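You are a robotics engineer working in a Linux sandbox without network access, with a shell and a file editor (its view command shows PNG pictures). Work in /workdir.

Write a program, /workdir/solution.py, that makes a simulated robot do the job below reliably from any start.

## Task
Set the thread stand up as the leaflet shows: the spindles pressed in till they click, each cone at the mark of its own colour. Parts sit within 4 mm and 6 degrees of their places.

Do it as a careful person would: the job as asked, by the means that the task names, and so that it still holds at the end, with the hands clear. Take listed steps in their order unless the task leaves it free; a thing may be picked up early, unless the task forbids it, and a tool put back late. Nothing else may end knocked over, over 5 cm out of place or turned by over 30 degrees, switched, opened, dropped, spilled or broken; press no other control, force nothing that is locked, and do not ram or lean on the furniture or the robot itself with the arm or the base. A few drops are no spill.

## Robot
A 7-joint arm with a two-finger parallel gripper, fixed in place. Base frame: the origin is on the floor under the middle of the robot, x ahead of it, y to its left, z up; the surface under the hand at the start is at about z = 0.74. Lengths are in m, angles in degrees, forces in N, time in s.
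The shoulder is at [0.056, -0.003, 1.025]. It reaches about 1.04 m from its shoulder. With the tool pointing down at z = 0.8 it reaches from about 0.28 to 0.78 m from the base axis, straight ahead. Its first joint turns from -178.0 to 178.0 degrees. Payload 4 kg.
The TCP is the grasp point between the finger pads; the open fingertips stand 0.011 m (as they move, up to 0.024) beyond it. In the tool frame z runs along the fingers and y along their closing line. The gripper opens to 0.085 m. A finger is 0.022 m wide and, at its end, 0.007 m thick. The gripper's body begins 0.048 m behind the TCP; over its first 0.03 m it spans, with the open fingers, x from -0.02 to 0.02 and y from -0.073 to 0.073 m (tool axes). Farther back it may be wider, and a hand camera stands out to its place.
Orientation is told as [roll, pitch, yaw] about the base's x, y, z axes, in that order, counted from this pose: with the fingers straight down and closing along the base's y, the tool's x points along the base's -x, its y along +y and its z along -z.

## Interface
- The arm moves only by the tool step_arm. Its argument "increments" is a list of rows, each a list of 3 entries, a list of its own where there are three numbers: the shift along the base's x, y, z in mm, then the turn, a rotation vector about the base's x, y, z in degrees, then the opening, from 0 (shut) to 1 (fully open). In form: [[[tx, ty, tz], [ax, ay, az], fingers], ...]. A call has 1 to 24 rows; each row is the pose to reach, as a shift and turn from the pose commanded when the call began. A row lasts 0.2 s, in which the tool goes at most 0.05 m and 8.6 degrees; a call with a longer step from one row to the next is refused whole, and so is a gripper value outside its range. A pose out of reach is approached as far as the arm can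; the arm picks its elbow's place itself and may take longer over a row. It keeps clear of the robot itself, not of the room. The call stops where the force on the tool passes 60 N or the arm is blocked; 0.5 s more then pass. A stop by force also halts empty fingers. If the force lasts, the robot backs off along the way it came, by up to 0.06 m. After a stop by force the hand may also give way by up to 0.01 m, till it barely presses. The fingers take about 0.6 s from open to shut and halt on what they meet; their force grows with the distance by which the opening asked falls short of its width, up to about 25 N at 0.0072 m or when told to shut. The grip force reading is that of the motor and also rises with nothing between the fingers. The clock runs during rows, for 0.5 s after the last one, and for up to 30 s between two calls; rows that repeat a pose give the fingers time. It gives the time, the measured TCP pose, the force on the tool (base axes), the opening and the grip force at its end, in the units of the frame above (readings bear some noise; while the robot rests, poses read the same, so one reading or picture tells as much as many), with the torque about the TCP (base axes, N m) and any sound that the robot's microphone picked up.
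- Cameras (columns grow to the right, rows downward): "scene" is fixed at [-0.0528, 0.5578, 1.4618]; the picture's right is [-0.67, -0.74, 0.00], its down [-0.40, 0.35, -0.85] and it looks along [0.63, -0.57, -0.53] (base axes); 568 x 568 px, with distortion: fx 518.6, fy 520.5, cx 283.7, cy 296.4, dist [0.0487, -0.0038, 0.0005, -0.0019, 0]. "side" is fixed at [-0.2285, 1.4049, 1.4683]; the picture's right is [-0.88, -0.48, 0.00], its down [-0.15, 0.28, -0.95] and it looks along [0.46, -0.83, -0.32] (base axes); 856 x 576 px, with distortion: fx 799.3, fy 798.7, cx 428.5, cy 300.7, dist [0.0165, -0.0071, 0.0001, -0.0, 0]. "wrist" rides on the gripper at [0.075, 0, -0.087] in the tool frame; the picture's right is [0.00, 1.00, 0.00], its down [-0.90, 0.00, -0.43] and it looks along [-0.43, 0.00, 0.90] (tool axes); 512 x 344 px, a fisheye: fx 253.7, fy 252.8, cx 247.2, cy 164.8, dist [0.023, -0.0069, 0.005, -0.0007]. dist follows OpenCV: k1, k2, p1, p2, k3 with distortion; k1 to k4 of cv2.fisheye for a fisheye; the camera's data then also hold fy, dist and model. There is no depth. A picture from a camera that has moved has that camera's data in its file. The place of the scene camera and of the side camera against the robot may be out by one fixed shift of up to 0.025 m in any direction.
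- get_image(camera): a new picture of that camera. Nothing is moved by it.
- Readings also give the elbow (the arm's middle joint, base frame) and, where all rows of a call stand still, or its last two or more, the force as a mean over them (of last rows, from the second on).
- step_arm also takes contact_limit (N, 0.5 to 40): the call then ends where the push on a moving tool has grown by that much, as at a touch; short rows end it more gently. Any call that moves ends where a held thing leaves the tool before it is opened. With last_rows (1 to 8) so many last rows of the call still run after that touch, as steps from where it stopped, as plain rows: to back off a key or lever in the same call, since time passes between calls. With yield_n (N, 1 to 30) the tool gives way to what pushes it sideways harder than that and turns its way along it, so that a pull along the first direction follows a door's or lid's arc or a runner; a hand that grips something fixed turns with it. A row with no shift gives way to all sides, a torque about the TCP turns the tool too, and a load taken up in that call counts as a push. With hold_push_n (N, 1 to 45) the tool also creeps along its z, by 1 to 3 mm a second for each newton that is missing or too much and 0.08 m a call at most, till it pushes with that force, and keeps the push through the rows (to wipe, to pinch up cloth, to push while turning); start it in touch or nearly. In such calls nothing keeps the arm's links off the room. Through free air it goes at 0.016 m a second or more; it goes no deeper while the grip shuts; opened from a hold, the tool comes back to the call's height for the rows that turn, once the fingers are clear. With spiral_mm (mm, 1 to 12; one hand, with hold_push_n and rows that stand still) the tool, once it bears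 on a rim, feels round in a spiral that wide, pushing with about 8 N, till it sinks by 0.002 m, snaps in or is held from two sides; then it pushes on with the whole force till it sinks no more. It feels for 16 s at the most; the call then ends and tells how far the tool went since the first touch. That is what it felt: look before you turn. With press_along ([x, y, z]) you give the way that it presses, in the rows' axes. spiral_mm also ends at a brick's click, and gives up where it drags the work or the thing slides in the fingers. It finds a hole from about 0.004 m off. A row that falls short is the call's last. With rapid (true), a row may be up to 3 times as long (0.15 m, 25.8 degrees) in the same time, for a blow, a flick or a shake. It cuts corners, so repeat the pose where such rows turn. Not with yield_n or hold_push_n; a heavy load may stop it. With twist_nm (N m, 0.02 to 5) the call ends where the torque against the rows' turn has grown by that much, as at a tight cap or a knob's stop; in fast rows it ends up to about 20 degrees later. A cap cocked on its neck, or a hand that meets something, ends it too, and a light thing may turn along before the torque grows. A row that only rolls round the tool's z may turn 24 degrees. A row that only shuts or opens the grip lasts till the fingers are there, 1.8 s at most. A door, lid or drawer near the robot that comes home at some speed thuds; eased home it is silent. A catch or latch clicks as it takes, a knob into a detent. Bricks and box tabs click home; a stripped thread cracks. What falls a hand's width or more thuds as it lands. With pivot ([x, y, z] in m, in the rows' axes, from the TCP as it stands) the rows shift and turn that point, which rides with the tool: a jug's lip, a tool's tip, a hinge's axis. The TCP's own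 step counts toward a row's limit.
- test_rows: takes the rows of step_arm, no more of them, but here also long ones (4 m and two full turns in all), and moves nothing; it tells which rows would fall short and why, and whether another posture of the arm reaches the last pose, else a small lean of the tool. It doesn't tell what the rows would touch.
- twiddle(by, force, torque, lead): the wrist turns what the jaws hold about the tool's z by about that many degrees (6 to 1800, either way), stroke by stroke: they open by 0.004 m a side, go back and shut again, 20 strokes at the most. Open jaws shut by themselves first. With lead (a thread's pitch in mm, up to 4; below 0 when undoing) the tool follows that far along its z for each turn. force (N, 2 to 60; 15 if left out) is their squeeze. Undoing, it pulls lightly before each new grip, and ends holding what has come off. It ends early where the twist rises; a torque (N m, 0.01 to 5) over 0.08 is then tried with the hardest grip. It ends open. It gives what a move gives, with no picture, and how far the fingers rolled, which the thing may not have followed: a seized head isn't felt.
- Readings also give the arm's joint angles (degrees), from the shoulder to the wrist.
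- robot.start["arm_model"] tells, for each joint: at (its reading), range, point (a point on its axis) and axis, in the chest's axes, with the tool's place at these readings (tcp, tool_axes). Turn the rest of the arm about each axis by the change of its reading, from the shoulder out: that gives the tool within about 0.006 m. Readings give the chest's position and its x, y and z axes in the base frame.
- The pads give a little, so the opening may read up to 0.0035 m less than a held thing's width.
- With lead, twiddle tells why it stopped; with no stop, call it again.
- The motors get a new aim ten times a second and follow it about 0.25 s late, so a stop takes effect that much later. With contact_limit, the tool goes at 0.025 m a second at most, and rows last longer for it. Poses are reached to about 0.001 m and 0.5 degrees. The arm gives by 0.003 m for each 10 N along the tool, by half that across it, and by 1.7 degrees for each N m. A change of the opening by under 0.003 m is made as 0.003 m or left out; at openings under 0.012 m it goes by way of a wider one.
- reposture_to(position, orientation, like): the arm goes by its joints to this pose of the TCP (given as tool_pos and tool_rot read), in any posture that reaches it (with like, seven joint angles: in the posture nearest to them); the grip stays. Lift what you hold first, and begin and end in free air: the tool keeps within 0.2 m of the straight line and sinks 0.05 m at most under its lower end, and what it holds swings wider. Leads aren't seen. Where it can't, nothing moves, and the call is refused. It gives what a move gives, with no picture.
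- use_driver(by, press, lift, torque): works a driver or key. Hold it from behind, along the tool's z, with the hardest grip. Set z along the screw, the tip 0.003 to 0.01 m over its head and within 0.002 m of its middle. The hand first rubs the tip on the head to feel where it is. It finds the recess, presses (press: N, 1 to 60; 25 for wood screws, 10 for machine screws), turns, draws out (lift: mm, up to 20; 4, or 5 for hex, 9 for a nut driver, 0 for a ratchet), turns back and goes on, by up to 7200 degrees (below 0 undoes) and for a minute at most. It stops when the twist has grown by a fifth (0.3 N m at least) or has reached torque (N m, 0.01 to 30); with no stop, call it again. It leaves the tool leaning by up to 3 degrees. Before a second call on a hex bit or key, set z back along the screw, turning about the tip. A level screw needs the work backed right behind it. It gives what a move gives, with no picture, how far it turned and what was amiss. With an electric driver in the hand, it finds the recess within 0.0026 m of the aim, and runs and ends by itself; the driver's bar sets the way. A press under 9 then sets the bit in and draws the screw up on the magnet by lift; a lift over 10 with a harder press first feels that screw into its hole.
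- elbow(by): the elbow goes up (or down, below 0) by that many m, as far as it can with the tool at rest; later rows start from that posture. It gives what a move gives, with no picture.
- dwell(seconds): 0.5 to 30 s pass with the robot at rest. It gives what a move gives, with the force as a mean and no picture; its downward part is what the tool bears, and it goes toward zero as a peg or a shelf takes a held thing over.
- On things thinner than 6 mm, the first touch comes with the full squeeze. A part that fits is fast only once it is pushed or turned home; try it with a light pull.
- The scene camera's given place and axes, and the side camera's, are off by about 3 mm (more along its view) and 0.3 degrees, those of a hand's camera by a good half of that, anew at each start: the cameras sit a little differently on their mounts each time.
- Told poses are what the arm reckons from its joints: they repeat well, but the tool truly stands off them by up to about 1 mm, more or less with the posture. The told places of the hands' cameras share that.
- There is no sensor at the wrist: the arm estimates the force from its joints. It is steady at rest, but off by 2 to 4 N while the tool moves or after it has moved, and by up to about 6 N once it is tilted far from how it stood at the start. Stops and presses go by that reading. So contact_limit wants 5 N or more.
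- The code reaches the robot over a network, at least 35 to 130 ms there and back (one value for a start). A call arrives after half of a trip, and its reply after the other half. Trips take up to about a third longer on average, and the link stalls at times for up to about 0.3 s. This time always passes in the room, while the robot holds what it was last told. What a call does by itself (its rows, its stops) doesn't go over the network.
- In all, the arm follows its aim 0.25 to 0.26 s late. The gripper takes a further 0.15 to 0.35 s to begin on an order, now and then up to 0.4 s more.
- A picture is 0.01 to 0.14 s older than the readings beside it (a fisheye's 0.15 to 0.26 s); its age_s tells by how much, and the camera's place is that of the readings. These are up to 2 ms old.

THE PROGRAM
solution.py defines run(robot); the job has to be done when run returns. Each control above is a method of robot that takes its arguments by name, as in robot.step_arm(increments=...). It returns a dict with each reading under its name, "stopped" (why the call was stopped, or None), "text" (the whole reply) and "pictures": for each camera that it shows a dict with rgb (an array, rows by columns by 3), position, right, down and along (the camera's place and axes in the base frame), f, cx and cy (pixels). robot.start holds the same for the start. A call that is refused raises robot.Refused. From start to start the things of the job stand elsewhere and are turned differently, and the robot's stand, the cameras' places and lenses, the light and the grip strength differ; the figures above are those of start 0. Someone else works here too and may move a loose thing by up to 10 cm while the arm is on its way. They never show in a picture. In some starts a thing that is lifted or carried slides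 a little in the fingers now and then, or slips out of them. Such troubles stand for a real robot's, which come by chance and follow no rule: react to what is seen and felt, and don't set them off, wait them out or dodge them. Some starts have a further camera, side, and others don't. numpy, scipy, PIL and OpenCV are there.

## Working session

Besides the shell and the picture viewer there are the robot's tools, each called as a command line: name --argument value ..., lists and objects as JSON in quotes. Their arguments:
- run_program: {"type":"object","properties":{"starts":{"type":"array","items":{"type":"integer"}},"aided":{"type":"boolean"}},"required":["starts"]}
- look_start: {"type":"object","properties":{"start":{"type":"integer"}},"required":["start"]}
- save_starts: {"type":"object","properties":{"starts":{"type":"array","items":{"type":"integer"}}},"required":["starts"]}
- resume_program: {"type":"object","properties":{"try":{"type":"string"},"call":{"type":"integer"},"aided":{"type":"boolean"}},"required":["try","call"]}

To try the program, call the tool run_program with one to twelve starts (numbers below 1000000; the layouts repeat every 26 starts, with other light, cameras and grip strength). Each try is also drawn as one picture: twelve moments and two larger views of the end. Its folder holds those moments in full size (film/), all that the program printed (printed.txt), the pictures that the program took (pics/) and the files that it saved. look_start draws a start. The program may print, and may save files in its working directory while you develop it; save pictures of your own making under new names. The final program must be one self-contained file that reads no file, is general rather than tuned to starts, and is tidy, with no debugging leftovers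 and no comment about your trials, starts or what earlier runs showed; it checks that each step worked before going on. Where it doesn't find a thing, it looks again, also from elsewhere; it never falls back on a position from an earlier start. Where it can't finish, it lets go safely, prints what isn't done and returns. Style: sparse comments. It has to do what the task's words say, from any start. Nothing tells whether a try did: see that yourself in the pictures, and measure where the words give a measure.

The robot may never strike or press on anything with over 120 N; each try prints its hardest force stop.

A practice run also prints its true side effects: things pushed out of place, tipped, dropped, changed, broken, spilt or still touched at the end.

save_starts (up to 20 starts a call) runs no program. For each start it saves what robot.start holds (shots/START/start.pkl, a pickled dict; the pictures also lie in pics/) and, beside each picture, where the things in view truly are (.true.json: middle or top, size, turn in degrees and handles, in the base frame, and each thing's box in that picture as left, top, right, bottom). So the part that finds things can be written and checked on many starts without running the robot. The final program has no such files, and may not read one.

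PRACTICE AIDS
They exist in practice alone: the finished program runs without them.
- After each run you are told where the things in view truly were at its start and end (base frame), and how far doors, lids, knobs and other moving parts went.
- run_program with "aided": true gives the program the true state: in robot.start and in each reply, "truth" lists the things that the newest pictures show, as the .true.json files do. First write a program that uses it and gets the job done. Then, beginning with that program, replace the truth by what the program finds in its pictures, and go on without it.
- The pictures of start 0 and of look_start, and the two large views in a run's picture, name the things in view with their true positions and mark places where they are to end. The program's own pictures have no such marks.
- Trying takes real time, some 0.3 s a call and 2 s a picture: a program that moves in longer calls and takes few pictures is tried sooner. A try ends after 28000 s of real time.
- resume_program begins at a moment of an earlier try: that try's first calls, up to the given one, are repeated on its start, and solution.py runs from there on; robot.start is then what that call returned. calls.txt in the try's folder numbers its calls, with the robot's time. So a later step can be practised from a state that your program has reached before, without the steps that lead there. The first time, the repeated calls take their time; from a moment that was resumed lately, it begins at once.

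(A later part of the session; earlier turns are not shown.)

run_program --starts '[364,365,366,367,368,369,371,374]' --aided true

```text
start 364: the program ran to its end; ended at 823 s after 402 calls; force stops 0; side effects: none; picture: runs/032_start364/film.png
truly, at the start (base frame, m): guide mast middle [0.652, -0.424, 0.871], turned -89.0 degrees; thread guide middle [0.663, -0.533, 0.758], turned -140.0 degrees; felt pad middle [0.547, 0.27, 0.758], turned -102.0 degrees; cone holder middle [0.644, 0.386, 0.762], turned 13.0 degrees; teal thread cone middle [0.716, 0.152, 0.8], turned -102.0 degrees; felt pad middle [0.53, 0.191, 0.758], turned -102.0 degrees; cone holder middle [0.695, 0.323, 0.762], turned -122.0 degrees; pink thread cone middle [0.699, 0.074, 0.8], turned -102.0 degrees; felt pad middle [0.514, 0.113, 0.758], turned -102.0 degrees; cone holder middle [0.541, 0.038, 0.762], turned -43.0 degrees; yellow thread cone middle [0.733, 0.23, 0.8], turned -102.0 degrees; spool spindle middle [0.492, -0.417, 0.793], turned -89.0 degrees; spool spindle middle [0.493, -0.487, 0.793], turned -89.0 degrees; spool spindle middle [0.495, -0.557, 0.793], turned -89.0 degrees; thread stand base middle [0.628, -0.15, 0.763], turned -90.0 degrees
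truly, at the end (base frame, m): guide mast middle [0.623, -0.075, 0.766], turned 71.0 degrees; thread guide middle [0.663, -0.533, 0.758], turned -140.0 degrees; felt pad middle [0.547, 0.27, 0.758], turned -102.0 degrees; cone holder middle [0.644, 0.386, 0.762], turned 13.0 degrees; teal thread cone middle [0.716, 0.152, 0.8], turned -102.0 degrees; felt pad middle [0.53, 0.191, 0.758], turned -102.0 degrees; cone holder middle [0.695, 0.323, 0.762], turned -122.0 degrees; pink thread cone middle [0.699, 0.074, 0.8], turned -102.0 degrees; felt pad middle [0.514, 0.113, 0.758], turned -102.0 degrees; cone holder middle [0.541, 0.038, 0.762], turned -43.0 degrees; yellow thread cone middle [0.733, 0.23, 0.8], turned -102.0 degrees; spool spindle middle [0.492, -0.417, 0.793], turned -89.0 degrees; spool spindle middle [0.493, -0.487, 0.793], turned -89.0 degrees; spool spindle middle [0.495, -0.557, 0.793], turned -89.0 degrees; spindle tray middle [0.593, -0.486, 0.76], turned -89.0 degrees
Trying again: the mast slipped from the fingers.
Trying again: the mast slipped from the fingers.
Trying again: the mast does not sit right.
cycle 1 t 299.3 at 674.3,-149.4,882.7 tilt 0.6 yaw 0.1 ERR 0.3,0.6,-2.3 truetilt 180 trueyaw 0.0
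Trying again: the mast slipped from the fingers.
cycle 2 t 479.5 at 673.7,-149.5,884.6 tilt 0.1 yaw -91.0
Trying again: the mast slipped from the fingers.
Trying again: the mast is not where it was seen.
Trying again: the mast cannot be gripped where it is.
~~~^^^^^^^^^^^^^^^^^^^^^^^^^^^
  File "solution.py", line 712, in guesses
    for pose in standing_rods(shape, 0.0065, views, 12) for yaw in (-30, 0, 30)]
                ~~~~~~~~~~~~~^^^^^^^^^^^^^^^^^^^^^^^^^^
  File "solution.py", line 654, in standing_rods
    score = np.mean([ridges(views, table_grid(z), UP, radius) for z in heights], axis=0)
                     ~~~~~~^^^^^^^^^^^^^^^^^^^^^^^^^^^^^^^^^^
  File "solution.py", line 636, in ridges
    return (total / (seen + 1)).astype(np.float32)
           ^^^^^^^^^^^^^^^^^^^^^^^^^^^
AttributeError: 'float' object has no attribute 'astype'

t 822.6 pics 133 cpu 283 {'testdrop': 3, 'search': 7, 'park': 2}

start 365: the program ran to its end; ended at 1506 s after 783 calls; force stops 0; side effects: none; picture: runs/032_start365/film.png
truly, at the start (base frame, m): guide mast middle [0.66, -0.434, 0.871], turned -93.0 degrees; thread guide middle [0.569, -0.488, 0.758], turned -93.0 degrees; felt pad middle [0.547, 0.27, 0.758], turned -102.0 degrees; cone holder middle [0.683, 0.323, 0.762], turned -142.0 degrees; teal thread cone middle [0.719, 0.201, 0.8], turned -13.0 degrees; felt pad middle [0.53, 0.191, 0.758], turned -102.0 degrees; cone holder middle [0.636, 0.202, 0.768], turned 127.0 degrees; pink thread cone middle [0.69, 0.089, 0.8], turned 61.0 degrees; felt pad middle [0.514, 0.113, 0.758], turned -102.0 degrees; cone holder middle [0.506, 0.008, 0.762], turned 15.0 degrees; yellow thread cone middle [0.792, 0.294, 0.794], turned -17.0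 degrees; spool spindle middle [0.501, -0.414, 0.793], turned -93.0 degrees; spool spindle middle [0.497, -0.484, 0.793], turned -93.0 degrees; spool spindle middle [0.493, -0.554, 0.793], turned -93.0 degrees
truly, at the end (base frame, m): guide mast middle [0.671, -0.15, 0.885], turned 0.0 degrees; thread guide middle [0.64, -0.15, 1.003], turned -90.0 degrees; felt pad middle [0.547, 0.27, 0.758], turned -102.0 degrees; cone holder middle [0.683, 0.323, 0.762], turned -142.0 degrees; teal thread cone middle [0.719, 0.201, 0.8], turned -13.0 degrees; felt pad middle [0.53, 0.191, 0.758], turned -102.0 degrees; cone holder middle [0.636, 0.202, 0.768], turned 127.0 degrees; pink thread cone middle [0.69, 0.089, 0.8], turned 61.0 degrees; felt pad middle [0.514, 0.113, 0.758], turned -102.0 degrees; cone holder middle [0.506, 0.008, 0.762], turned 15.0 degrees; yellow thread cone middle [0.792, 0.294, 0.794], turned -17.0 degrees; spool spindle middle [0.501, -0.415, 0.793], turned -106.0 degrees; spool spindle middle [0.497, -0.485, 0.793], turned -93.0 degrees; spool spindle middle [0.493, -0.554, 0.793], turned -93.0 degrees; thread stand base middle [0.628, -0.15, 0.763], turned -90.0 degrees; leaflet middle [0.876, -0.15, 0.873], turned -90.0 degrees
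Trying again: the mast slipped from the fingers.
Trying again: the fingers missed the mast.
Trying again: the way down to the mast is blocked.
cycle 1 t 300.9 at 673.3,-151.4,883.8 tilt 0.2 yaw -90.8 ERR -0.7,-1.4,-1.2 truetilt 180 trueyaw 0.0
Trying again: the mast slipped from the fingers.
cycle 2 t 454.2 at 672.9,-149.3,883.9 tilt 0.3 yaw -1.3 ERR -1.1,0.7,-1.1 truetilt 0 trueyaw -90.0
Trying again: the mast slipped from the fingers.
Trying again: there is no way to the place of the mast.
cycle 3 t 609.2 at 673.3,-150.6,883.8 tilt 0.1 yaw -89.6 ERR -0.7,-0.6,-1.2 truetilt 0 trueyaw 90.0
Trying again: the yellow cone is nowhere to be seen.
Trying again: the yellow cone is nowhere to be seen.
~~~~~^^^^^^^^^^^^^^^^^^^^^^^^^^^^^^^^^
  File "solution.py", line 1340, in persist
    if move():
       ~~~~^^
  File "solution.py", line 1384, in <lambda>
    if span < 70 and self.persist(lambda: arm.swing(goal, joints)):
                                          ~~~~~~~~~^^^^^^^^^^^^^^
  File "solution.py", line 846, in swing
    reply = self.robot.reposture_to(position=goal.p.tolist(), orientation=angles.tolist(), like=joints.tolist())
  File "solution.py", line 1925, in call
    if _D.clock>_D.cap: raise KeyboardInterrupt
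                        ^^^^^^^^^^^^^^^^^^^^^^^
KeyboardInterrupt

t 1505.7 pics 247 cpu 439 {'testdrop': 3, 'search': 6, 'park': 3}

start 366: the program ran to its end; ended at 1518 s after 745 calls; force stops 0; side effects: none; picture: runs/032_start366/film.png
truly, at the start (base frame, m): guide mast middle [0.646, -0.39, 0.871], turned -81.0 degrees; thread guide middle [0.568, -0.463, 0.758], turned -81.0 degrees; felt pad middle [0.547, 0.319, 0.758], turned -102.0 degrees; cone holder middle [0.594, 0.433, 0.762], turned -147.0 degrees; teal thread cone middle [0.716, 0.202, 0.8], turned -102.0 degrees; felt pad middle [0.53, 0.241, 0.758], turned -102.0 degrees; cone holder middle [0.531, 0.439, 0.762], turned 170.0 degrees; pink thread cone middle [0.699, 0.123, 0.8], turned -102.0 degrees; felt pad middle [0.514, 0.163, 0.758], turned -102.0 degrees; cone holder middle [0.562, 0.165, 0.768], turned -98.0 degrees; yellow thread cone middle [0.764, 0.265, 0.8], turned 116.0 degrees; spool spindle middle [0.486, -0.406, 0.793], turned -81.0 degrees; spool spindle middle [0.497, -0.475, 0.793], turned -81.0 degrees; spool spindle middle [0.509, -0.544, 0.793], turned -81.0 degrees; spindle tray middle [0.596, -0.459, 0.76], turned -81.0 degrees; thread stand base middle [0.628, -0.1, 0.763], turned -90.0 degrees
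truly, at the end (base frame, m): guide mast middle [0.671, -0.1, 0.885], turned 90.0 degrees; thread guide middle [0.64, -0.1, 1.002], turned -90.0 degrees; felt pad middle [0.547, 0.319, 0.758], turned -102.0 degrees; cone holder middle [0.594, 0.433, 0.762], turned -147.0 degrees; teal thread cone middle [0.716, 0.202, 0.8], turned -102.0 degrees; felt pad middle [0.53, 0.241, 0.758], turned -102.0 degrees; cone holder middle [0.531, 0.439, 0.762], turned 170.0 degrees; pink thread cone middle [0.699, 0.123, 0.8], turned -102.0 degrees; felt pad middle [0.514, 0.163, 0.758], turned -102.0 degrees; cone holder middle [0.562, 0.165, 0.768], turned -98.0 degrees; yellow thread cone middle [0.764, 0.265, 0.8], turned 116.0 degrees; spool spindle middle [0.486, -0.406, 0.793], turned -81.0 degrees; spool spindle middle [0.497, -0.475, 0.793], turned -81.0 degrees; spool spindle middle [0.509, -0.544, 0.793], turned -81.0 degrees
Trying again: the mast slipped from the fingers.
cycle 1 t 233.6 at 674.5,-100.7,885.5 tilt 0.1 yaw -0.6 ERR 0.5,-0.7,0.5 truetilt 0 trueyaw 90.0
Trying again: the mast slipped from the fingers.
Trying again: the mast slipped from the fingers.
cycle 2 t 468.7 at 675.8,-100.9,884.4 tilt 0.1 yaw 0.3 ERR 1.8,-0.9,-0.6 truetilt 180 trueyaw 0.0
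Trying again: the mast slipped from the fingers.
Trying again: there is no way to the place of the mast.
cycle 3 t 609.0 at 674.1,-101.1,884.2 tilt 0.2 yaw -0.4 ERR 0.1,-1.1,-0.8 truetilt 0 trueyaw 180.0
Trying again: the guide is not where it was seen.
Trying again: the yellow cone is nowhere to be seen.
Trying again: the yellow cone is nowhere to be seen.
~~~~~^^^^^^^^^^^^^^^^^^^^^^^^^^^^^^^^^
  File "solution.py", line 1340, in persist
    if move():
       ~~~~^^
  File "solution.py", line 1384, in <lambda>
    if span < 70 and self.persist(lambda: arm.swing(goal, joints)):
                                          ~~~~~~~~~^^^^^^^^^^^^^^
  File "solution.py", line 846, in swing
    reply = self.robot.reposture_to(position=goal.p.tolist(), orientation=angles.tolist(), like=joints.tolist())
  File "solution.py", line 1925, in call
    if _D.clock>_D.cap: raise KeyboardInterrupt
                        ^^^^^^^^^^^^^^^^^^^^^^^
KeyboardInterrupt

t 1517.5 pics 247 cpu 521 {'testdrop': 3, 'search': 9, 'park': 4}

start 367: the program ran to its end; ended at 487 s after 263 calls; force stops 0; side effects: none; picture: runs/032_start367/film.png
truly, at the start (base frame, m): guide mast middle [0.664, -0.391, 0.871], turned -82.0 degrees; thread guide middle [0.585, -0.464, 0.758], turned -82.0 degrees; felt pad middle [0.547, 0.32, 0.758], turned -102.0 degrees; cone holder middle [0.664, 0.4, 0.762], turned -88.0 degrees; teal thread cone middle [0.716, 0.202, 0.8], turned -102.0 degrees; felt pad middle [0.53, 0.241, 0.758], turned -102.0 degrees; cone holder middle [0.601, 0.25, 0.768], turned -14.0 degrees; pink thread cone middle [0.617, 0.162, 0.8], turned -16.0 degrees; felt pad middle [0.514, 0.163, 0.758], turned -102.0 degrees; cone holder middle [0.513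, 0.082, 0.762], turned 153.0 degrees; yellow thread cone middle [0.739, 0.275, 0.8], turned 128.0 degrees; spool spindle middle [0.504, -0.405, 0.793], turned -82.0 degrees; spool spindle middle [0.514, -0.474, 0.793], turned -82.0 degrees; spool spindle middle [0.524, -0.543, 0.793], turned -82.0 degrees; cone tray middle [0.633, 0.22, 0.752], turned -102.0 degrees
truly, at the end (base frame, m): guide mast middle [0.658, -0.236, 0.773], turned -82.0 degrees; thread guide middle [0.585, -0.464, 0.758], turned -82.0 degrees; felt pad middle [0.547, 0.32, 0.758], turned -102.0 degrees; cone holder middle [0.664, 0.4, 0.762], turned -88.0 degrees; teal thread cone middle [0.716, 0.202, 0.8], turned -102.0 degrees; felt pad middle [0.53, 0.241, 0.758], turned -102.0 degrees; cone holder middle [0.601, 0.25, 0.768], turned -14.0 degrees; pink thread cone middle [0.617, 0.162, 0.8], turned -16.0 degrees; felt pad middle [0.514, 0.163, 0.758], turned -102.0 degrees; cone holder middle [0.513, 0.082, 0.762], turned 153.0 degrees; yellow thread cone middle [0.739, 0.275, 0.8], turned 128.0 degrees; spool spindle middle [0.504, -0.405, 0.793], turned -82.0 degrees; spool spindle middle [0.514, -0.474, 0.793], turned -82.0 degrees; spool spindle middle [0.524, -0.544, 0.793], turned -81.0 degrees; thread stand base middle [0.628, -0.1, 0.763], turned -90.0 degrees; leaflet middle [0.87, -0.085, 0.873], turned -93.0 degrees
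Trying again: the mast slipped from the fingers.
Trying again: there is no way to set the mast down.
Trying again: the mast does not sit right.
Trying again: there is no way to set the mast down.
Trying again: there is no way to set the mast down.
Trying again: there is no way to set the mast down.
Trying again: there is no way to set the mast down.
Trying again: there is no way to set the mast down.
Trying again: there is no way to set the mast down.
Trying again: there is no way to set the mast down.
Trying again: there is no way to set the mast down.
Trying again: there is no way to set the mast down.
Trying again: there is no way to set the mast down.
Trying again: there is no way to set the mast down.
Trying again: there is no way to set the mast down.
Trying again: there is no way to set the mast down.
Trying again: there is no way to set the mast down.
Trying again: there is no way to set the mast down.
Trying again: there is no way to set the mast down.
Trying again: there is no way to set the mast down.
Trying again: there is no way to set the mast down.
Giving up: there is no way to set the mast down.
Not done: mast, guide.
t 486.8 pics 48 cpu 126 {'testdrop': 1, 'search': 2, 'park': 22}

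start 368: the program ran to its end; ended at 1504 s after 742 calls; force stops 0; side effects: none; picture: runs/032_start368/film.png
truly, at the start (base frame, m): guide mast middle [0.652, -0.271, 0.871], turned -87.0 degrees; thread guide middle [0.567, -0.335, 0.758], turned -87.0 degrees; felt pad middle [0.547, 0.42, 0.758], turned -102.0 degrees; cone holder middle [0.625, 0.386, 0.768], turned -120.0 degrees; teal thread cone middle [0.703, 0.28, 0.8], turned -105.0 degrees; felt pad middle [0.53, 0.341, 0.758], turned -102.0 degrees; cone holder middle [0.618, 0.467, 0.762], turned -87.0 degrees; pink thread cone middle [0.699, 0.224, 0.8], turned -102.0 degrees; felt pad middle [0.514, 0.263, 0.758], turned -102.0 degrees; cone holder middle [0.418, 0.209, 0.762], turned 68.0 degrees; yellow thread cone middle [0.733, 0.38, 0.8], turned -102.0 degrees; spool spindle middle [0.492, -0.269, 0.793], turned -87.0 degrees; spool spindle middle [0.495, -0.339, 0.793], turned -87.0 degrees; spool spindle middle [0.498, -0.408, 0.793], turned -87.0 degrees; spindle tray middle [0.595, -0.334, 0.76], turned -87.0 degrees; thread stand base middle [0.628, 0.0, 0.763], turned -90.0 degrees
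truly, at the end (base frame, m): guide mast middle [0.671, 0.0, 0.885], turned 90.0 degrees; thread guide middle [0.64, 0.0, 1.002], turned -90.0 degrees; felt pad middle [0.547, 0.42, 0.758], turned -102.0 degrees; cone holder middle [0.625, 0.386, 0.768], turned -120.0 degrees; teal thread cone middle [0.703, 0.28, 0.8], turned -105.0 degrees; felt pad middle [0.53, 0.341, 0.758], turned -102.0 degrees; cone holder middle [0.618, 0.467, 0.762], turned -87.0 degrees; pink thread cone middle [0.699, 0.224, 0.8], turned -102.0 degrees; felt pad middle [0.514, 0.263, 0.758], turned -102.0 degrees; cone holder middle [0.418, 0.209, 0.762], turned 68.0 degrees; yellow thread cone middle [0.733, 0.38, 0.8], turned -102.0 degrees; spool spindle middle [0.492, -0.269, 0.793], turned -87.0 degrees; spool spindle middle [0.495, -0.339, 0.793], turned -87.0 degrees; spool spindle middle [0.498, -0.408, 0.793], turned -87.0 degrees
Trying again: the mast slipped from the fingers.
Trying again: there is no way to the place of the mast.
cycle 1 t 302.8 at 673.3,2.0,884.8 tilt 0.2 yaw 88.6 ERR -0.7,2.0,-0.2 truetilt 0 trueyaw 90.0
Trying again: the mast slipped from the fingers.
Trying again: the mast slipped from the fingers.
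cycle 2 t 597.1 at 673.2,1.6,884.9 tilt 0.0 yaw 88.9 ERR -0.8,1.6,-0.1 truetilt 0 trueyaw 90.0
Trying again: the mast slipped from the fingers.
cycle 3 t 689.9 at 673.1,2.0,884.6 tilt 0.1 yaw 89.2 ERR -0.9,2.0,-0.4 truetilt 0 trueyaw 180.0
Trying again: the pink cone is nowhere to be seen.
Trying again: the pink cone is not where it was seen.
~~~~~^^^^^^^^^^^^^^^^^^^^^^^^^^^^^^^^^
  File "solution.py", line 1340, in persist
    if move():
       ~~~~^^
  File "solution.py", line 1384, in <lambda>
    if span < 70 and self.persist(lambda: arm.swing(goal, joints)):
                                          ~~~~~~~~~^^^^^^^^^^^^^^
  File "solution.py", line 846, in swing
    reply = self.robot.reposture_to(position=goal.p.tolist(), orientation=angles.tolist(), like=joints.tolist())
  File "solution.py", line 1925, in call
    if _D.clock>_D.cap: raise KeyboardInterrupt
                        ^^^^^^^^^^^^^^^^^^^^^^^
KeyboardInterrupt

t 1504.1 pics 240 cpu 497 {'testdrop': 3, 'search': 9, 'room': 1, 'park': 2}

start 369: the program ran to its end; ended at 242 s after 96 calls; force stops 0; side effects: none; picture: runs/032_start369/film.png
truly, at the start (base frame, m): guide mast middle [0.677, -0.403, 0.871], turned -89.0 degrees; thread guide middle [0.59, -0.464, 0.758], turned -89.0 degrees; felt pad middle [0.547, 0.319, 0.758], turned -102.0 degrees; cone holder middle [0.637, 0.324, 0.768], turned -111.0 degrees; teal thread cone middle [0.61, 0.171, 0.8], turned 160.0 degrees; felt pad middle [0.53, 0.241, 0.758], turned -102.0 degrees; cone holder middle [0.608, 0.411, 0.762], turned -87.0 degrees; pink thread cone middle [0.705, 0.115, 0.8], turned -141.0 degrees; felt pad middle [0.514, 0.163, 0.758], turned -102.0 degrees; cone holder middle [0.502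, 0.086, 0.762], turned 26.0 degrees; yellow thread cone middle [0.77, 0.26, 0.8], turned 34.0 degrees; spool spindle middle [0.517, -0.395, 0.793], turned -89.0 degrees; spool spindle middle [0.518, -0.465, 0.793], turned -89.0 degrees; spool spindle middle [0.519, -0.535, 0.793], turned -89.0 degrees; cone tray middle [0.633, 0.219, 0.752], turned -102.0 degrees; yellow napkin middle [0.545, 0.588, 0.754], its own corners [[0.605, 0.679, 0.752], [0.556, 0.624, 0.741], [0.474, 0.478, 0.742], [0.518, 0.653, 0.741]], 29% lying open
truly, at the end (base frame, m): guide mast middle [0.738, -0.292, 0.761], turned -180.0 degrees; thread guide middle [0.59, -0.464, 0.758], turned -89.0 degrees; felt pad middle [0.547, 0.319, 0.758], turned -102.0 degrees; cone holder middle [0.637, 0.324, 0.768], turned -111.0 degrees; teal thread cone middle [0.61, 0.171, 0.8], turned 160.0 degrees; felt pad middle [0.53, 0.241, 0.758], turned -102.0 degrees; cone holder middle [0.608, 0.411, 0.762], turned -87.0 degrees; pink thread cone middle [0.705, 0.115, 0.8], turned -141.0 degrees; felt pad middle [0.514, 0.163, 0.758], turned -102.0 degrees; cone holder middle [0.502, 0.086, 0.762], turned 26.0 degrees; yellow thread cone middle [0.77, 0.26, 0.8], turned 34.0 degrees; spool spindle middle [0.517, -0.395, 0.793], turned -89.0 degrees; spool spindle middle [0.518, -0.465, 0.793], turned -89.0 degrees; spool spindle middle [0.519, -0.535, 0.793], turned -89.0 degrees
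Trying again: the mast slipped from the fingers.
Trying again: the mast is not where it was seen.
Trying again: the mast is not where it was seen.
Trying again: the mast cannot be gripped where it is.
Trying again: the mast cannot be gripped where it is.
~~~^^^^^^^^^^^^^^^^^^^^^^^^^^^
  File "solution.py", line 712, in guesses
    for pose in standing_rods(shape, 0.0065, views, 12) for yaw in (-30, 0, 30)]
                ~~~~~~~~~~~~~^^^^^^^^^^^^^^^^^^^^^^^^^^
  File "solution.py", line 654, in standing_rods
    score = np.mean([ridges(views, table_grid(z), UP, radius) for z in heights], axis=0)
                     ~~~~~~^^^^^^^^^^^^^^^^^^^^^^^^^^^^^^^^^^
  File "solution.py", line 636, in ridges
    return (total / (seen + 1)).astype(np.float32)
           ^^^^^^^^^^^^^^^^^^^^^^^^^^^
AttributeError: 'float' object has no attribute 'astype'

t 241.6 pics 32 cpu 118 {'testdrop': 1, 'search': 5}

start 371: the program ran to its end; ended at 1509 s after 610 calls; force stops 0; side effects: none; picture: runs/032_start371/film.png
truly, at the start (base frame, m): guide mast middle [0.661, -0.356, 0.871], turned -81.0 degrees; thread guide middle [0.583, -0.429, 0.758], turned -81.0 degrees; felt pad middle [0.547, 0.319, 0.758], turned -102.0 degrees; cone holder middle [0.627, 0.274, 0.768], turned -66.0 degrees; teal thread cone middle [0.716, 0.202, 0.8], turned -102.0 degrees; felt pad middle [0.53, 0.241, 0.758], turned -102.0 degrees; cone holder middle [0.611, 0.395, 0.762], turned 92.0 degrees; pink thread cone middle [0.614, 0.125, 0.8], turned 6.0 degrees; felt pad middle [0.514, 0.163, 0.758], turned -102.0 degrees; cone holder middle [0.495, 0.01, 0.762], turned 44.0 degrees; yellow thread cone middle [0.733, 0.28, 0.8], turned -102.0 degrees; spool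 spindle middle [0.501, -0.371, 0.793], turned -81.0 degrees; spool spindle middle [0.512, -0.44, 0.793], turned -81.0 degrees; spool spindle middle [0.522, -0.509, 0.793], turned -81.0 degrees
truly, at the end (base frame, m): guide mast middle [0.653, -0.146, 0.766], turned 17.0 degrees; thread guide middle [0.583, -0.429, 0.758], turned -81.0 degrees; felt pad middle [0.547, 0.319, 0.758], turned -102.0 degrees; cone holder middle [0.627, 0.274, 0.768], turned -66.0 degrees; teal thread cone middle [0.716, 0.202, 0.8], turned -102.0 degrees; felt pad middle [0.53, 0.241, 0.758], turned -102.0 degrees; cone holder middle [0.611, 0.395, 0.762], turned 92.0 degrees; pink thread cone middle [0.614, 0.125, 0.8], turned 6.0 degrees; felt pad middle [0.514, 0.163, 0.758], turned -102.0 degrees; cone holder middle [0.495, 0.01, 0.762], turned 44.0 degrees; yellow thread cone middle [0.733, 0.28, 0.8], turned -102.0 degrees; spool spindle middle [0.501, -0.371, 0.793], turned -81.0 degrees; spool spindle middle [0.512, -0.44, 0.793], turned -81.0 degrees; spool spindle middle [0.522, -0.509, 0.793], turned -81.0 degrees; thread stand base middle [0.628, -0.1, 0.763], turned -90.0 degrees; spindle tray middle [0.611, -0.425, 0.76], turned -81.0 degrees
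Trying again: the mast slipped from the fingers.
Trying again: the mast is not where it was seen.
Trying again: the mast is not where it was seen.
Trying again: the mast is not where it was seen.
Trying again: the mast is not where it was seen.
Trying again: the mast is not where it was seen.
Trying again: the mast is not where it was seen.
Trying again: there is no way to the mast.
Trying again: the mast is not where it was seen.
Trying again: the mast is not where it was seen.
Trying again: the mast is not where it was seen.
Trying again: the mast is not where it was seen.
Trying again: the mast is not where it was seen.
Trying again: the mast is not where it was seen.
 File "solution.py", line 1544, in look_over
    views.append(self.hand.look())
                 ~~~~~~~~~~~~~~^^
  File "solution.py", line 1396, in look
    view = self.arm.look()
  File "solution.py", line 1915, in new
    r=old(self,*a,**k)
  File "solution.py", line 853, in look
    return View(self.robot.get_image(camera="wrist")["pictures"]["wrist"], self.lens, self.tool, self.gap)
                ~~~~~~~~~~~~~~~~~~~~^^^^^^^^^^^^^^^^
  File "solution.py", line 1925, in call
    if _D.clock>_D.cap: raise KeyboardInterrupt
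                        ^^^^^^^^^^^^^^^^^^^^^^^
KeyboardInterrupt

t 1508.9 pics 238 cpu 738 {'testdrop': 1, 'search': 14}

start 374: the program ran to its end; ended at 1501 s after 799 calls; force stops 0; side effects: none; picture: runs/032_start374/film.png
truly, at the start (base frame, m): guide mast middle [0.645, -0.365, 0.871], turned -77.0 degrees; thread guide middle [0.573, -0.443, 0.758], turned -77.0 degrees; felt pad middle [0.547, 0.32, 0.758], turned -102.0 degrees; cone holder middle [0.61, 0.434, 0.762], turned 83.0 degrees; teal thread cone middle [0.716, 0.202, 0.8], turned -102.0 degrees; felt pad middle [0.53, 0.241, 0.758], turned -102.0 degrees; cone holder middle [0.676, 0.27, 0.768], turned 136.0 degrees; pink thread cone middle [0.699, 0.124, 0.8], turned -102.0 degrees; felt pad middle [0.514, 0.163, 0.758], turned -102.0 degrees; cone holder middle [0.475, -0.038, 0.762], turned -96.0 degrees; yellow thread cone middle [0.733, 0.28, 0.8], turned -102.0 degrees; spool spindle middle [0.487, -0.392, 0.793], turned -77.0 degrees; spool spindle middle [0.503, -0.46, 0.793], turned -77.0 degrees; spool spindle middle [0.519, -0.528, 0.793], turned -77.0 degrees
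truly, at the end (base frame, m): guide mast middle [0.665, -0.099, 0.793], turned -90.0 degrees; thread guide middle [0.575, -0.443, 0.758], turned -77.0 degrees; felt pad middle [0.547, 0.32, 0.758], turned -102.0 degrees; cone holder middle [0.61, 0.434, 0.762], turned 83.0 degrees; teal thread cone middle [0.716, 0.202, 0.8], turned -102.0 degrees; felt pad middle [0.53, 0.241, 0.758], turned -102.0 degrees; cone holder middle [0.676, 0.27, 0.768], turned 136.0 degrees; pink thread cone middle [0.699, 0.124, 0.8], turned -102.0 degrees; felt pad middle [0.514, 0.163, 0.758], turned -102.0 degrees; cone holder middle [0.475, -0.038, 0.762], turned -96.0 degrees; yellow thread cone middle [0.733, 0.28, 0.8], turned -102.0 degrees; spool spindle middle [0.487, -0.391, 0.793], turned -77.0 degrees; spool spindle middle [0.503, -0.459, 0.793], turned -77.0 degrees; spool spindle middle [0.519, -0.527, 0.793], turned -77.0 degrees; spindle tray middle [0.6, -0.436, 0.76], turned -77.0 degrees; thread stand base middle [0.628, -0.1, 0.763], turned -90.0 degrees
Trying again: the mast slipped from the fingers.
cycle 1 t 224.7 at 674.6,-100.7,885.0 tilt 0.3 yaw -90.7 ERR 0.6,-0.7,-0.0 truetilt 0 trueyaw 180.0
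Trying again: the mast slipped from the fingers.
Trying again: the mast does not sit right.
Trying again: the mast is not where it was seen.
Trying again: the mast is not where it was seen.
Trying again: the mast is not where it was seen.
Trying again: the mast is not where it was seen.
Trying again: the mast does not sit right.
Trying again: the mast is not where it was seen.
Trying again: there is no way to set the mast down.
Trying again: the mast is not where it was seen.
cycle 2 t 1141.7 at 673.9,-100.0,885.1 tilt 0.2 yaw -2.0 ERR -0.1,0.0,0.1 truetilt 0 trueyaw 0.0
Trying again: the mast slipped from the fingers.
Trying again: the mast does not sit right.
Trying again: there is no way to the place of the mast.
Trying again: the mast is not where it was seen.
Trying again: the mast does not sit right.
, in look_from
    return [self.hand.look() for tool in tools if self.hand.go(tool)]
            ~~~~~~~~~~~~~~^^
  File "solution.py", line 1396, in look
    view = self.arm.look()
  File "solution.py", line 1915, in new
    r=old(self,*a,**k)
  File "solution.py", line 853, in look
    return View(self.robot.get_image(camera="wrist")["pictures"]["wrist"], self.lens, self.tool, self.gap)
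                ~~~~~~~~~~~~~~~~~~~~^^^^^^^^^^^^^^^^
  File "solution.py", line 1925, in call
    if _D.clock>_D.cap: raise KeyboardInterrupt
                        ^^^^^^^^^^^^^^^^^^^^^^^
KeyboardInterrupt

t 1500.6 pics 222 cpu 407 {'testdrop': 3, 'search': 14, 'park': 6}
```

```bash
cd /workdir
cat > dev/ml.sh <<'EOF'
#!/bin/sh
# ml.sh run : the mast's part of a log, short
awk '/TEST DROP/{p=1} /== mount guide/{p=0} p' runs/$1/log.txt | grep -E "plan|SETBACK|TEST|sink|done|load|== |track mast|detect mast|go failed|pic v" | sed -E 's/ +/ /g; s/trueyaw [-0-9.]+//; s/yaw [-0-9.]+ //; s/foot moved/mv/; s/len [0-9,]+ //' | awk '{ if ($1=="pic") {v=$2} else if ($1=="go") {g++} else { if (g) print "  go failed x" g; g=0; print v, $0 } }' | cut -c1-${2:-160}
EOF
chmod +x dev/ml.sh; for r in 364 367; do echo "=== $r"; dev/ml.sh 032_start$r | grep -v "== park\|SETBACK there is no way to set" | uniq | head -75; done
```

```text
=== 364
 !! TEST DROP mast 586.1,-322.2,1046.6
v017  load False sup 0.37 mv 0.5,0.5,0.1 at 598.2,-315.1,991.0 tilt 7.1 ERR 130.2,-1.1,245.0 truetilt 90  foot 612.2,-308.4,867.0
v017 !! SETBACK the mast slipped from the fingers call 48
v017 == search mast call 48
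  go failed x1
v020  detect mast at 468.2,-313.6,748.3 tilt 91.1 head 1 ERR 0.2,0.4,2.3 truetilt 90 
v020 == mount mast ('mast', None) try 2 t 145.1 call 55
v020  plan mast lean 55 h 0.125 open 0.036 at 468.2,-313.6,748.3 tilt 91.1 head 1 ERR 0.2,0.4,2.3 truetilt 90 
v022  track mast proof 0.67 by 0.65,0.71 at 467.7,-313.3,747.3 tilt 90.5 head 1 ERR -0.3,0.7,1.3 truetilt 90  
v023  track mast proof 0.64 by 0.54,0.78,0.61 at 467.8,-313.4,746.4 tilt 90.1 head 1 ERR -0.2,0.6,0.4 truetilt 90  
v024  load False sup 0.66 mv 0.0,0.0,0.0 at 467.9,-313.8,796.3 tilt 89.6 head -179 ERR -2.1,-0.8,50.3 truetilt 90  foot 592.8,-311.0,795.4
v024 !! SETBACK the mast slipped from the fingers call 71
v024 == search mast call 72
v027  detect mast at 470.1,-312.4,746.2 tilt 90.2 head 1 ERR 0.1,0.6,0.2 truetilt 90 
v027 == mount mast ('mast', None) try 3 t 197.1 call 80
v027  plan mast lean 55 h 0.125 open 0.036 at 470.1,-312.4,746.2 tilt 90.2 head 1 ERR 0.1,0.6,0.2 truetilt 90 
v029  track mast proof 0.69 by 0.74,0.68 at 470.4,-312.4,745.6 tilt 90.7 head 1 ERR 0.4,0.6,-0.4 truetilt 90  
v030  track mast proof 0.69 by 0.68,0.70,0.70 at 470.5,-312.4,745.3 tilt 90.7 head 1 ERR 0.5,0.6,-0.7 truetilt 90  
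v031  load True sup 0.36 mv -1.9,0.4,0.3 at 470.4,-311.6,794.0 tilt 90.9 head 1 ERR 2.4,0.4,0.0 truetilt 90  foot 345.4,-313.9,795.9
v032  load True sup 0.62 mv 0.0,0.0,0.0 at 672.6,-149.3,905.6 tilt 0.4 ERR -1.4,-0.3,-29.4 truetilt 179  foot 672.0,-148.6,780.6
v033  load True sup 0.67 mv -0.0,-0.1,0.1 at 673.8,-148.9,917.9 tilt 0.2 ERR -1.2,0.1,-29.1 truetilt 179  foot 673.4,-149.3,792.9
v033  sink from entry 674.0,-149.1,786.8
v033  sink True short -1.8
v035  track mast proof 0.07 by 0.05,0.12 at 673.3,-148.6,885.3 tilt 0.7 ERR 21.3,1.4,-19.7 truetilt 170  LOST
v035  track mast proof 0.16 by 0.15,0.19 at 675.6,-147.8,903.9 tilt 9.9 ERR 23.6,2.2,-1.1 truetilt 170  LOST
v037  track mast proof 0.06 by 0.09,0.05 at 674.1,-145.4,886.4 tilt 7.6 ERR 22.1,4.6,-18.6 truetilt 170  LOST
v037  track mast proof 0.23 by 0.53,0.12 at 685.9,-167.6,885.1 tilt 10.1 head -179 ERR 33.9,-17.6,-19.9 truetilt 170  LOST
v037 !! SETBACK the mast does not sit right call 111
v037 == search mast call 111
  go failed x1
v040  detect mast at 652.6,-149.4,904.5 tilt 10.3 head -180 ERR 0.6,0.6,-0.5 truetilt 170 
v040 == mount mast ('mast', None) try 4 t 260.3 call 119
v040  plan mast lean 20 h 0.23 open 0.036 at 652.6,-149.4,904.5 tilt 10.3 head -180 ERR 0.6,0.6,-0.5 truetilt 170 
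v042  track mast proof 0.54 by 0.58,0.53 at 653.6,-149.5,904.0 tilt 10.3 head -180 ERR 1.6,0.5,-1.0 truetilt 170  
v043  track mast proof 0.57 by 0.55,0.53,0.66 at 653.2,-149.3,904.8 tilt 10.5 head -180 ERR 1.2,0.7,-0.2 truetilt 170  
v044  load True sup 0.45 mv 0.9,0.3,-0.8 at 652.2,-148.9,962.6 tilt 10.3 head -180 ERR 0.2,0.1,-0.4 truetilt 170  foot 674.5,-148.8,839.6
v045  load True sup 0.40 mv 0.7,0.5,-1.0 at 673.9,-148.2,937.2 tilt 0.3 ERR -0.1,0.8,0.2 truetilt 180  foot 673.8,-147.5,812.2
v046  load True sup 0.48 mv 0.6,0.7,-0.8 at 674.5,-149.0,917.8 tilt 0.1 ERR 0.5,1.0,-0.2 truetilt 180  foot 674.4,-149.3,792.8
v046  sink from entry 674.2,-149.1,786.8
v046  sink True short 0.3
v048  track mast proof 0.54 by 0.55,0.54 at 674.3,-149.4,882.7 tilt 0.6 ERR 0.3,0.6,-2.3 truetilt 180  
v048  done Seat(kind='mast', slot=None) True clicked False
v048  plan mast lean 20 h 0.23 open 0.036 at 674.3,-149.4,882.7 tilt 0.6 ERR 0.3,0.6,-2.3 truetilt 180 
v050  track mast proof 0.53 by 0.55,0.52 at 674.0,-149.6,884.3 tilt 0.2 ERR 0.0,0.4,-0.7 truetilt 180  
v051  track mast proof 0.54 by 0.55,0.51,0.54 at 673.8,-149.5,884.9 tilt 0.1 ERR -0.2,0.5,-0.1 truetilt 180  
v052  load True sup 0.42 mv -0.3,1.0,0.8 at 673.4,-148.6,943.4 tilt 0.1 ERR 0.4,1.4,-0.6 truetilt 180  foot 673.5,-148.6,818.4
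  go failed x1
v052 !! TEST DROP mast 645.6,-328.3,1029.5
v053  load False sup 0.42 mv -0.3,1.0,0.8 at 653.2,-316.7,973.7 tilt 6.7 ERR 43.2,121.3,218.7 truetilt 89  foot 661.6,-304.9,849.5
v053 !! SETBACK the mast slipped from the fingers call 162
v053 == search mast call 162
  go failed x1
v056  detect mast at 606.5,-435.6,761.4 tilt 85.0 head 68 ERR -3.5,2.4,6.4 truetilt 89 
v056 == mount mast ('mast', None) try 1 t 327.2 call 169
v056  plan mast lean 100 h 0.18 open 0.036 at 606.5,-435.6,761.4 tilt 85.0 head 68 ERR -3.5,2.4,6.4 truetilt 89 
  go failed x1
v058  track mast proof 0.85 by 0.90,0.83 at 609.3,-437.0,754.9 tilt 88.8 head 66 ERR -0.7,1.0,-0.1 truetilt 89  
v058  plan mast lean 100 h 0.18 open 0.036 at 609.3,-437.0,754.9 tilt 88.8 head 66 ERR -0.7,1.0,-0.1 truetilt 89 
  go failed x1
v060  track mast proof 0.88 by 0.89,0.87 at 608.2,-440.1,751.9 tilt 89.3 head 66 ERR -1.8,-2.1,-3.1 truetilt 89  
v061  track mast proof 0.86 by 0.92,0.86,0.82 at 608.1,-440.0,752.3 tilt 89.0 head 66 ERR -1.9,-2.0,-2.7 truetilt 89  
v062  load True sup 0.56 mv 0.0,0.0,0.0 at 614.1,-425.9,799.8 tilt 91.4 head -114 ERR 4.1,11.1,-2.2 truetilt 89  foot 664.6,-311.6,802.8
v063  load True sup 0.63 mv 0.0,0.0,0.0 at 473.3,-147.6,783.2 tilt 88.4 head 70 ERR -4.7,-11.6,-3.8 truetilt 90  foot 430.6,-265.0,779.8
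v063  done Seat(kind='mast', slot=None) False clicked False
v063 == mount mast ('mast', None) try 2 t 403.1 call 206
v063  plan mast lean 55 h 0.125 open 0.036 at 472.7,-147.8,743.6 tilt 88.4 head 70 ERR -5.3,-11.8,-43.4 truetilt 90 
v065  track mast proof 0.64 by 0.60,0.73 at 476.9,-136.8,744.9 tilt 89.0 head 70 ERR -0.1,0.2,-1.1 truetilt 90  
v065  plan mast lean 55 h 0.125 open 0.036 at 476.9,-136.8,748.1 tilt 89.0 head 70 ERR -0.1,0.2,2.1 truetilt 90 
v067  track mast proof 0.71 by 0.68,0.77 at 476.7,-137.2,743.5 tilt 89.5 head 70 ERR -0.3,-0.2,-2.5 truetilt 90  
v068  track mast proof 0.63 by 0.60,0.77,0.57 at 476.7,-136.9,743.7 tilt 89.9 head 70 ERR -0.3,0.1,-2.3 truetilt 90  
v069  load True sup 0.63 mv 0.0,0.0,0.0 at 467.8,-161.7,791.5 tilt 85.3 head 70 ERR -9.2,-24.7,-4.5 truetilt 90  foot 425.8,-279.0,781.2
v070  load True sup 0.73 mv -1.5,0.6,1.5 at 473.8,-149.0,784.7 tilt 89.6 head 70 ERR -9.2,-25.0,-3.3 truetilt 85  foot 431.4,-266.6,783.8
v070  done Seat(kind='mast', slot=None) False clicked False
v070 == mount mast ('mast', None) try 3 t 431.9 call 230
v070  plan mast lean 55 h 0.125 open 0.036 at 474.3,-149.2,742.6 tilt 89.1 head 70 ERR -8.7,-25.2,-45.4 truetilt 85 
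=== 367
 !! TEST DROP mast 580.2,-415.9,1038.2
v017  load False sup 0.41 mv 0.5,-0.5,-1.1 at 591.6,-395.5,985.5 tilt 12.9 head -118 ERR 77.6,124.5,215.5 truetilt 90  foot 604.6,-370.8,863.6
v017 !! SETBACK the mast slipped from the fingers call 56
v017 == search mast call 56
  go failed x1
v020  detect mast at 512.4,-521.0,771.2 tilt 87.5 head 46 ERR -1.6,-1.0,1.2 truetilt 90 
v020 == mount mast ('mast', None) try 2 t 158.2 call 63
v020  plan mast lean 80 h 0.18 open 0.036 at 512.4,-521.0,771.2 tilt 87.5 head 46 ERR -1.6,-1.0,1.2 truetilt 90 
  go failed x1
v022  track mast proof 0.84 by 0.84,0.84 at 513.7,-521.3,767.5 tilt 90.4 head 44 ERR -0.3,-1.3,-2.5 truetilt 90  
v023  track mast proof 0.79 by 0.79,0.80,0.78 at 514.1,-520.7,768.0 tilt 91.0 head 44 ERR 0.1,-0.7,-2.0 truetilt 90  
v024  load True sup 0.72 mv 0.0,0.0,0.0 at 502.9,-532.1,816.1 tilt 86.6 head -136 ERR -11.1,-12.1,-2.9 truetilt 90  foot 592.2,-444.9,808.7
  go failed x1
v025  load True sup 0.63 mv 0.0,0.0,0.0 at 476.3,-97.8,789.6 tilt 85.1 head 76 ERR 5.3,18.2,-4.4 truetilt 88  foot 446.9,-218.8,778.9
v025 == mount mast ('mast', None) try 3 t 224.3 call 95
v025  plan mast lean 50 h 0.125 open 0.036 at 476.1,-97.2,747.5 tilt 85.1 head 76 ERR 5.1,18.8,-46.5 truetilt 88 
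v027  track mast proof 0.73 by 0.73,0.75 at 476.5,-97.6,744.6 tilt 89.9 head 76 ERR 5.5,17.4,-1.4 truetilt 90  
v028  track mast proof 0.66 by 0.66,0.71,0.60 at 476.3,-98.0,744.8 tilt 90.2 head 76 ERR 5.3,17.0,-1.2 truetilt 90  
v029  load True sup 0.55 mv 0.0,0.0,0.0 at 476.9,-96.7,795.1 tilt 86.7 head 76 ERR 4.9,18.3,-0.9 truetilt 90  foot 447.0,-217.9,787.9
v030  load True sup 0.55 mv 0.0,0.0,0.0 at 675.1,-101.9,952.1 tilt 4.0 ERR 3.1,-1.9,35.1 truetilt 4  foot 666.4,-101.5,827.4
v031  load True sup 0.53 mv 0.0,0.0,0.0 at 678.3,-101.6,948.8 tilt 2.2 ERR 0.3,-1.6,37.8 truetilt 4  foot 683.0,-101.4,823.9
v031  sink from entry 674.6,-101.7,786.9
v031  sink False short 24.7
v032  load True sup 0.46 mv 0.0,0.0,0.0 at 675.7,-103.2,929.2 tilt 4.5 ERR 0.7,4.8,-7.8 truetilt 11  foot 675.6,-93.4,804.6
v033  load True sup 0.55 mv -2.0,-0.3,-3.0 at 674.6,-101.2,921.5 tilt 0.4 ERR 0.6,3.8,-4.5 truetilt 6  foot 674.3,-100.5,796.5
v033  sink from entry 674.6,-101.6,787.0
v033  sink False short 21.3
v034  load True sup 0.50 mv 0.0,0.0,0.0 at 673.9,-101.7,906.6 tilt 1.4 ERR -0.1,4.3,-35.4 truetilt 7  foot 673.2,-98.7,781.6
v035  load True sup 0.48 mv -4.3,0.1,-3.1 at 674.1,-101.9,923.2 tilt 0.1 ERR 0.1,4.1,-30.8 truetilt 6  foot 673.9,-101.7,798.2
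v035  sink from entry 674.6,-101.7,787.1
v035  sink True short -3.4
v037  track mast proof 0.03 by 0.06,0.02 at 669.6,-101.2,885.5 tilt 0.3 ERR 18.6,141.8,119.5 truetilt 90  LOST
v037  track mast proof 0.05 by 0.04,0.09 at 664.1,-112.1,878.0 tilt 6.0 ERR 13.1,130.9,112.0 truetilt 90  LOST
  go failed x1
v039  track mast proof 0.03 by 0.02,0.09 at 670.7,-102.9,890.6 tilt 0.6 ERR 19.7,140.1,124.6 truetilt 90  LOST
v039  track mast proof 0.06 by 0.06,0.07 at 680.2,-91.9,878.7 tilt 6.5 ERR 29.2,151.1,112.7 truetilt 90  LOST
v039 !! SETBACK the mast does not sit right call 211
v039 == search mast call 211
  go failed x1
v042  detect mast at 652.7,-249.0,765.6 tilt 87.4 head 92 ERR 1.7,-6.0,-0.4 truetilt 90 
v042 == mount mast ('mast', None) try 4 t 384.1 call 223
v042  plan mast lean 70 h 0.125 open 0.036 at 652.7,-249.0,765.6 tilt 87.4 head 92 ERR 1.7,-6.0,-0.4 truetilt 90 
  go failed x1
v044  track mast proof 0.78 by 0.81,0.77 at 651.5,-242.9,762.3 tilt 90.4 head 91 ERR 0.5,0.1,-3.7 truetilt 90  
v044  plan mast lean 65 h 0.125 open 0.036 at 651.5,-242.9,766.8 tilt 90.4 head 91 ERR 0.5,0.1,0.8 truetilt 90 
  go failed x1
v046  track mast proof 0.72 by 0.78,0.70 at 651.4,-242.1,761.8 tilt 91.1 head 90 ERR 0.4,0.9,-4.2 truetilt 90  
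v047  track mast proof 0.61 by 0.77,0.59,0.58 at 651.2,-242.6,763.6 tilt 91.5 head 91 ERR 0.2,0.4,-2.4 truetilt 90  
v048  load True sup 0.45 mv 0.0,0.0,0.0 at 651.0,-214.2,814.1 tilt 84.5 head -89 ERR 0.0,28.8,-0.9 truetilt 90  foot 649.4,-89.8,802.2
  go failed x1
v048 == let_go call 258
  go failed x1
```

```bash
cd /workdir && dev/ml.sh 032_start364 140 | tail -n +76 | grep -v "track mast" | head -50; echo ==== 369; dev/ml.sh 032_start369 140| head -30;  echo ==== 371; dev/ml.sh 032_start371 140 | grep -v "== search\|== mount\|SETBACK\|go failed\|plan" | head -30
```

```text
v070 == mount mast ('mast', None) try 3 t 431.9 call 230
v070  plan mast lean 55 h 0.125 open 0.036 at 474.3,-149.2,742.6 tilt 89.1 head 70 ERR -8.7,-25.2,-45.4 truetilt 85 
v074  load True sup 0.69 mv 0.0,0.0,0.0 at 480.9,-131.6,795.9 tilt 84.7 head 70 ERR -3.1,-6.6,-0.1 truetilt 90  foot 439.2,-248.9,784.3
v075  load True sup 0.58 mv 0.0,0.0,0.0 at 673.1,-150.5,933.4 tilt 5.3 ERR 0.1,-0.5,-10.6 truetilt 175  foot 673.5,-139.1,809.0
v076  load True sup 0.63 mv -3.2,0.2,-2.4 at 673.6,-149.2,921.9 tilt 0.3 ERR -0.4,-2.2,-7.1 truetilt 180  foot 674.3,-149.0,796.9
v076  sink from entry 673.4,-149.4,786.6
v076  sink True short -3.1
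v078  done Seat(kind='mast', slot=None) True clicked False
v078  plan mast lean 20 h 0.23 open 0.036 at 673.7,-149.5,884.6 tilt 0.1 yaw -91.0
v082  load True sup 0.45 mv 0.0,0.8,-0.0 at 673.5,-148.3,943.9 tilt 0.1 ERR -0.5,0.7,-0.1 truetilt 180  foot 673.6,-148.1,818.9
  go failed x21
v082 !! TEST DROP mast 635.7,-188.0,1048.6
v083  load False sup 0.45 mv 0.0,0.8,-0.0 at 643.8,-200.6,993.5 tilt 8.1 ERR 20.8,-125.6,227.5 truetilt 90  foot 652.2,-216.1,869.8
v083 !! SETBACK the mast slipped from the fingers call 284
v083 == search mast call 284
v086  detect mast None
v092  detect mast None
  go failed x1
v095  detect mast None
  go failed x1
v098  detect mast None
v101  detect mast None
v104  detect mast at 801.9,-333.1,871.3 tilt 0.8 ERR 178.9,-258.1,105.3 truetilt 90 
v104 == mount mast ('mast', None) try 1 t 648.6 call 335
v104  plan mast lean 35 h 0.18 open 0.036 at 801.9,-333.1,871.3 tilt 0.8 ERR 178.9,-258.1,105.3 truetilt 90 
v106 !! SETBACK the mast is not where it was seen call 340
v106 == search mast call 341
  go failed x4
v109  detect mast None
v115  detect mast None
  go failed x1
v118  detect mast None
  go failed x1
v121  detect mast None
  go failed x4
v124  detect mast None
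v127  detect mast None
v130  detect mast None
  go failed x1
v133  detect mast at 987.2,-862.6,865.0 tilt 0.3 ERR 364.2,-787.6,99.0 truetilt 90 
v133 == mount mast ('mast', None) try 2 t 809.7 call 401
v133 !! SETBACK the mast cannot be gripped where it is call 401
v133 == search mast call 401
==== 369
 !! TEST DROP mast 691.7,-192.1,1030.4
v017  load False sup 0.59 mv 0.3,0.8,-3.7 at 681.2,-179.5,978.7 tilt 9.4 ERR -56.8,112.5,217.7 truetilt 93  foot 668.3,-163.8,855.4
v017 !! SETBACK the mast slipped from the fingers call 56
v017 == search mast call 56
  go failed x1
v020  detect mast at 484.2,234.6,757.9 tilt 94.3 head 79 ERR -253.8,526.6,-3.1 truetilt 93 
v020 == mount mast ('mast', None) try 2 t 154.8 call 63
v020  plan mast lean 90 h 0.18 open 0.036 at 484.2,234.6,757.9 tilt 94.3 head 79 ERR -253.8,526.6,-3.1 truetilt 93 
v022  track mast proof 0.06 by 0.09,0.06 at 488.8,234.2,745.7 tilt 90.0 head 78 ERR -249.2,526.2,-15.3 truetilt 93  LOST
v022 !! SETBACK the mast is not where it was seen call 68
v022 == search mast call 69
v025  detect mast at 193.5,533.9,888.1 tilt 0.3 ERR -544.5,825.9,127.1 truetilt 93 
v025 == mount mast ('mast', None) try 3 t 191.3 call 76
v025  plan mast lean 25 h 0.23 open 0.036 at 193.5,533.9,888.1 tilt 0.3 ERR -544.5,825.9,127.1 truetilt 93 
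v027  track mast proof 0.01 by 0.01,0.04 at 200.9,535.4,887.4 tilt 5.1 ERR -537.1,827.4,126.4 truetilt 93  LOST
v027 !! SETBACK the mast is not where it was seen call 81
v027 == search mast call 82
v030  detect mast at -15.8,1080.2,881.7 tilt 0.1 ERR -753.8,1372.2,120.7 truetilt 93 
v030 == mount mast ('mast', None) try 4 t 220.3 call 89
v030 !! SETBACK the mast cannot be gripped where it is call 89
v030 == search mast call 89
  go failed x8
v032  detect mast at -56.5,1235.0,872.6 tilt 0.3 ERR -794.5,1527.0,111.6 truetilt 93 
v032 == mount mast ('mast', None) try 5 t 234.6 call 94
v032 !! SETBACK the mast cannot be gripped where it is call 94
v032 == search mast call 95
==== 371
 !! TEST DROP mast 652.0,-235.1,1027.4
v017  load False sup 0.40 mv -0.2,-0.8,-0.2 at 663.8,-257.9,975.0 tilt 13.5 head 116 ERR 10.8,-111.9,209.0 truetilt 90  foot 676.5,-284.3,85
v020  detect mast None
v026  detect mast None
v029  detect mast None
v032  detect mast None
v035  detect mast None
v038  detect mast at 573.0,79.4,780.5 tilt 79.1 head -19 ERR -80.0,225.4,14.5 truetilt 90 
v040  track mast proof 0.02 by 0.14,0.00 at 576.4,93.4,777.9 tilt 95.0 head -11 ERR -76.6,239.4,11.9 truetilt 90  LOST
v043  detect mast None
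v049  detect mast None
v052  detect mast None
v055  detect mast None
v058  detect mast None
v061  detect mast None
v064  detect mast None
v067  detect mast None
v069  detect mast at 760.9,-413.5,746.0 tilt 90.1 head 99 ERR 107.9,-267.5,-20.0 truetilt 90 
v071  track mast proof 0.17 by 0.19,0.16 at 763.8,-414.2,749.7 tilt 84.4 head 100 ERR 110.8,-268.2,-16.3 truetilt 90  LOST
v074  detect mast at 753.5,-394.1,750.5 tilt 89.5 head 99 ERR 100.5,-248.1,-15.5 truetilt 90 
v076  track mast proof 0.01 by 0.00,0.03 at 751.7,-399.8,743.7 tilt 88.5 head 99 ERR 98.7,-253.8,-22.3 truetilt 90  LOST
v079  detect mast at 755.8,-384.6,746.4 tilt 89.7 head 99 ERR 102.8,-238.6,-19.6 truetilt 90 
v081  track mast proof 0.03 by 0.00,0.09 at 750.0,-385.1,741.5 tilt 89.0 head 99 ERR 97.0,-239.1,-24.5 truetilt 90  LOST
v084  detect mast None
v090  detect mast None
v093  detect mast None
v096  detect mast None
v099  detect mast None
v102  detect mast None
v105  detect mast at 758.2,-407.5,748.0 tilt 91.0 head 97 ERR 105.2,-261.5,-18.0 truetilt 90 
```

```bash
cd /workdir && cat dev/show.py; python3 dev/show.py 032_start364 0.9 4 23 24 30 31 32 33 62 63 68 69 70 59
```

```text
# show.py run scale ncols n1 n2 ... ; n<0: without overlay
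from lib import *
run,sc,nc=sys.argv[1],float(sys.argv[2]),int(sys.argv[3]); ims=[]
for n in map(int,sys.argv[4:]):
    v=rv(run,abs(n)); ims.append(draw(v,items_of(v) if n>0 else [],sc))
grid(ims,nc)
```

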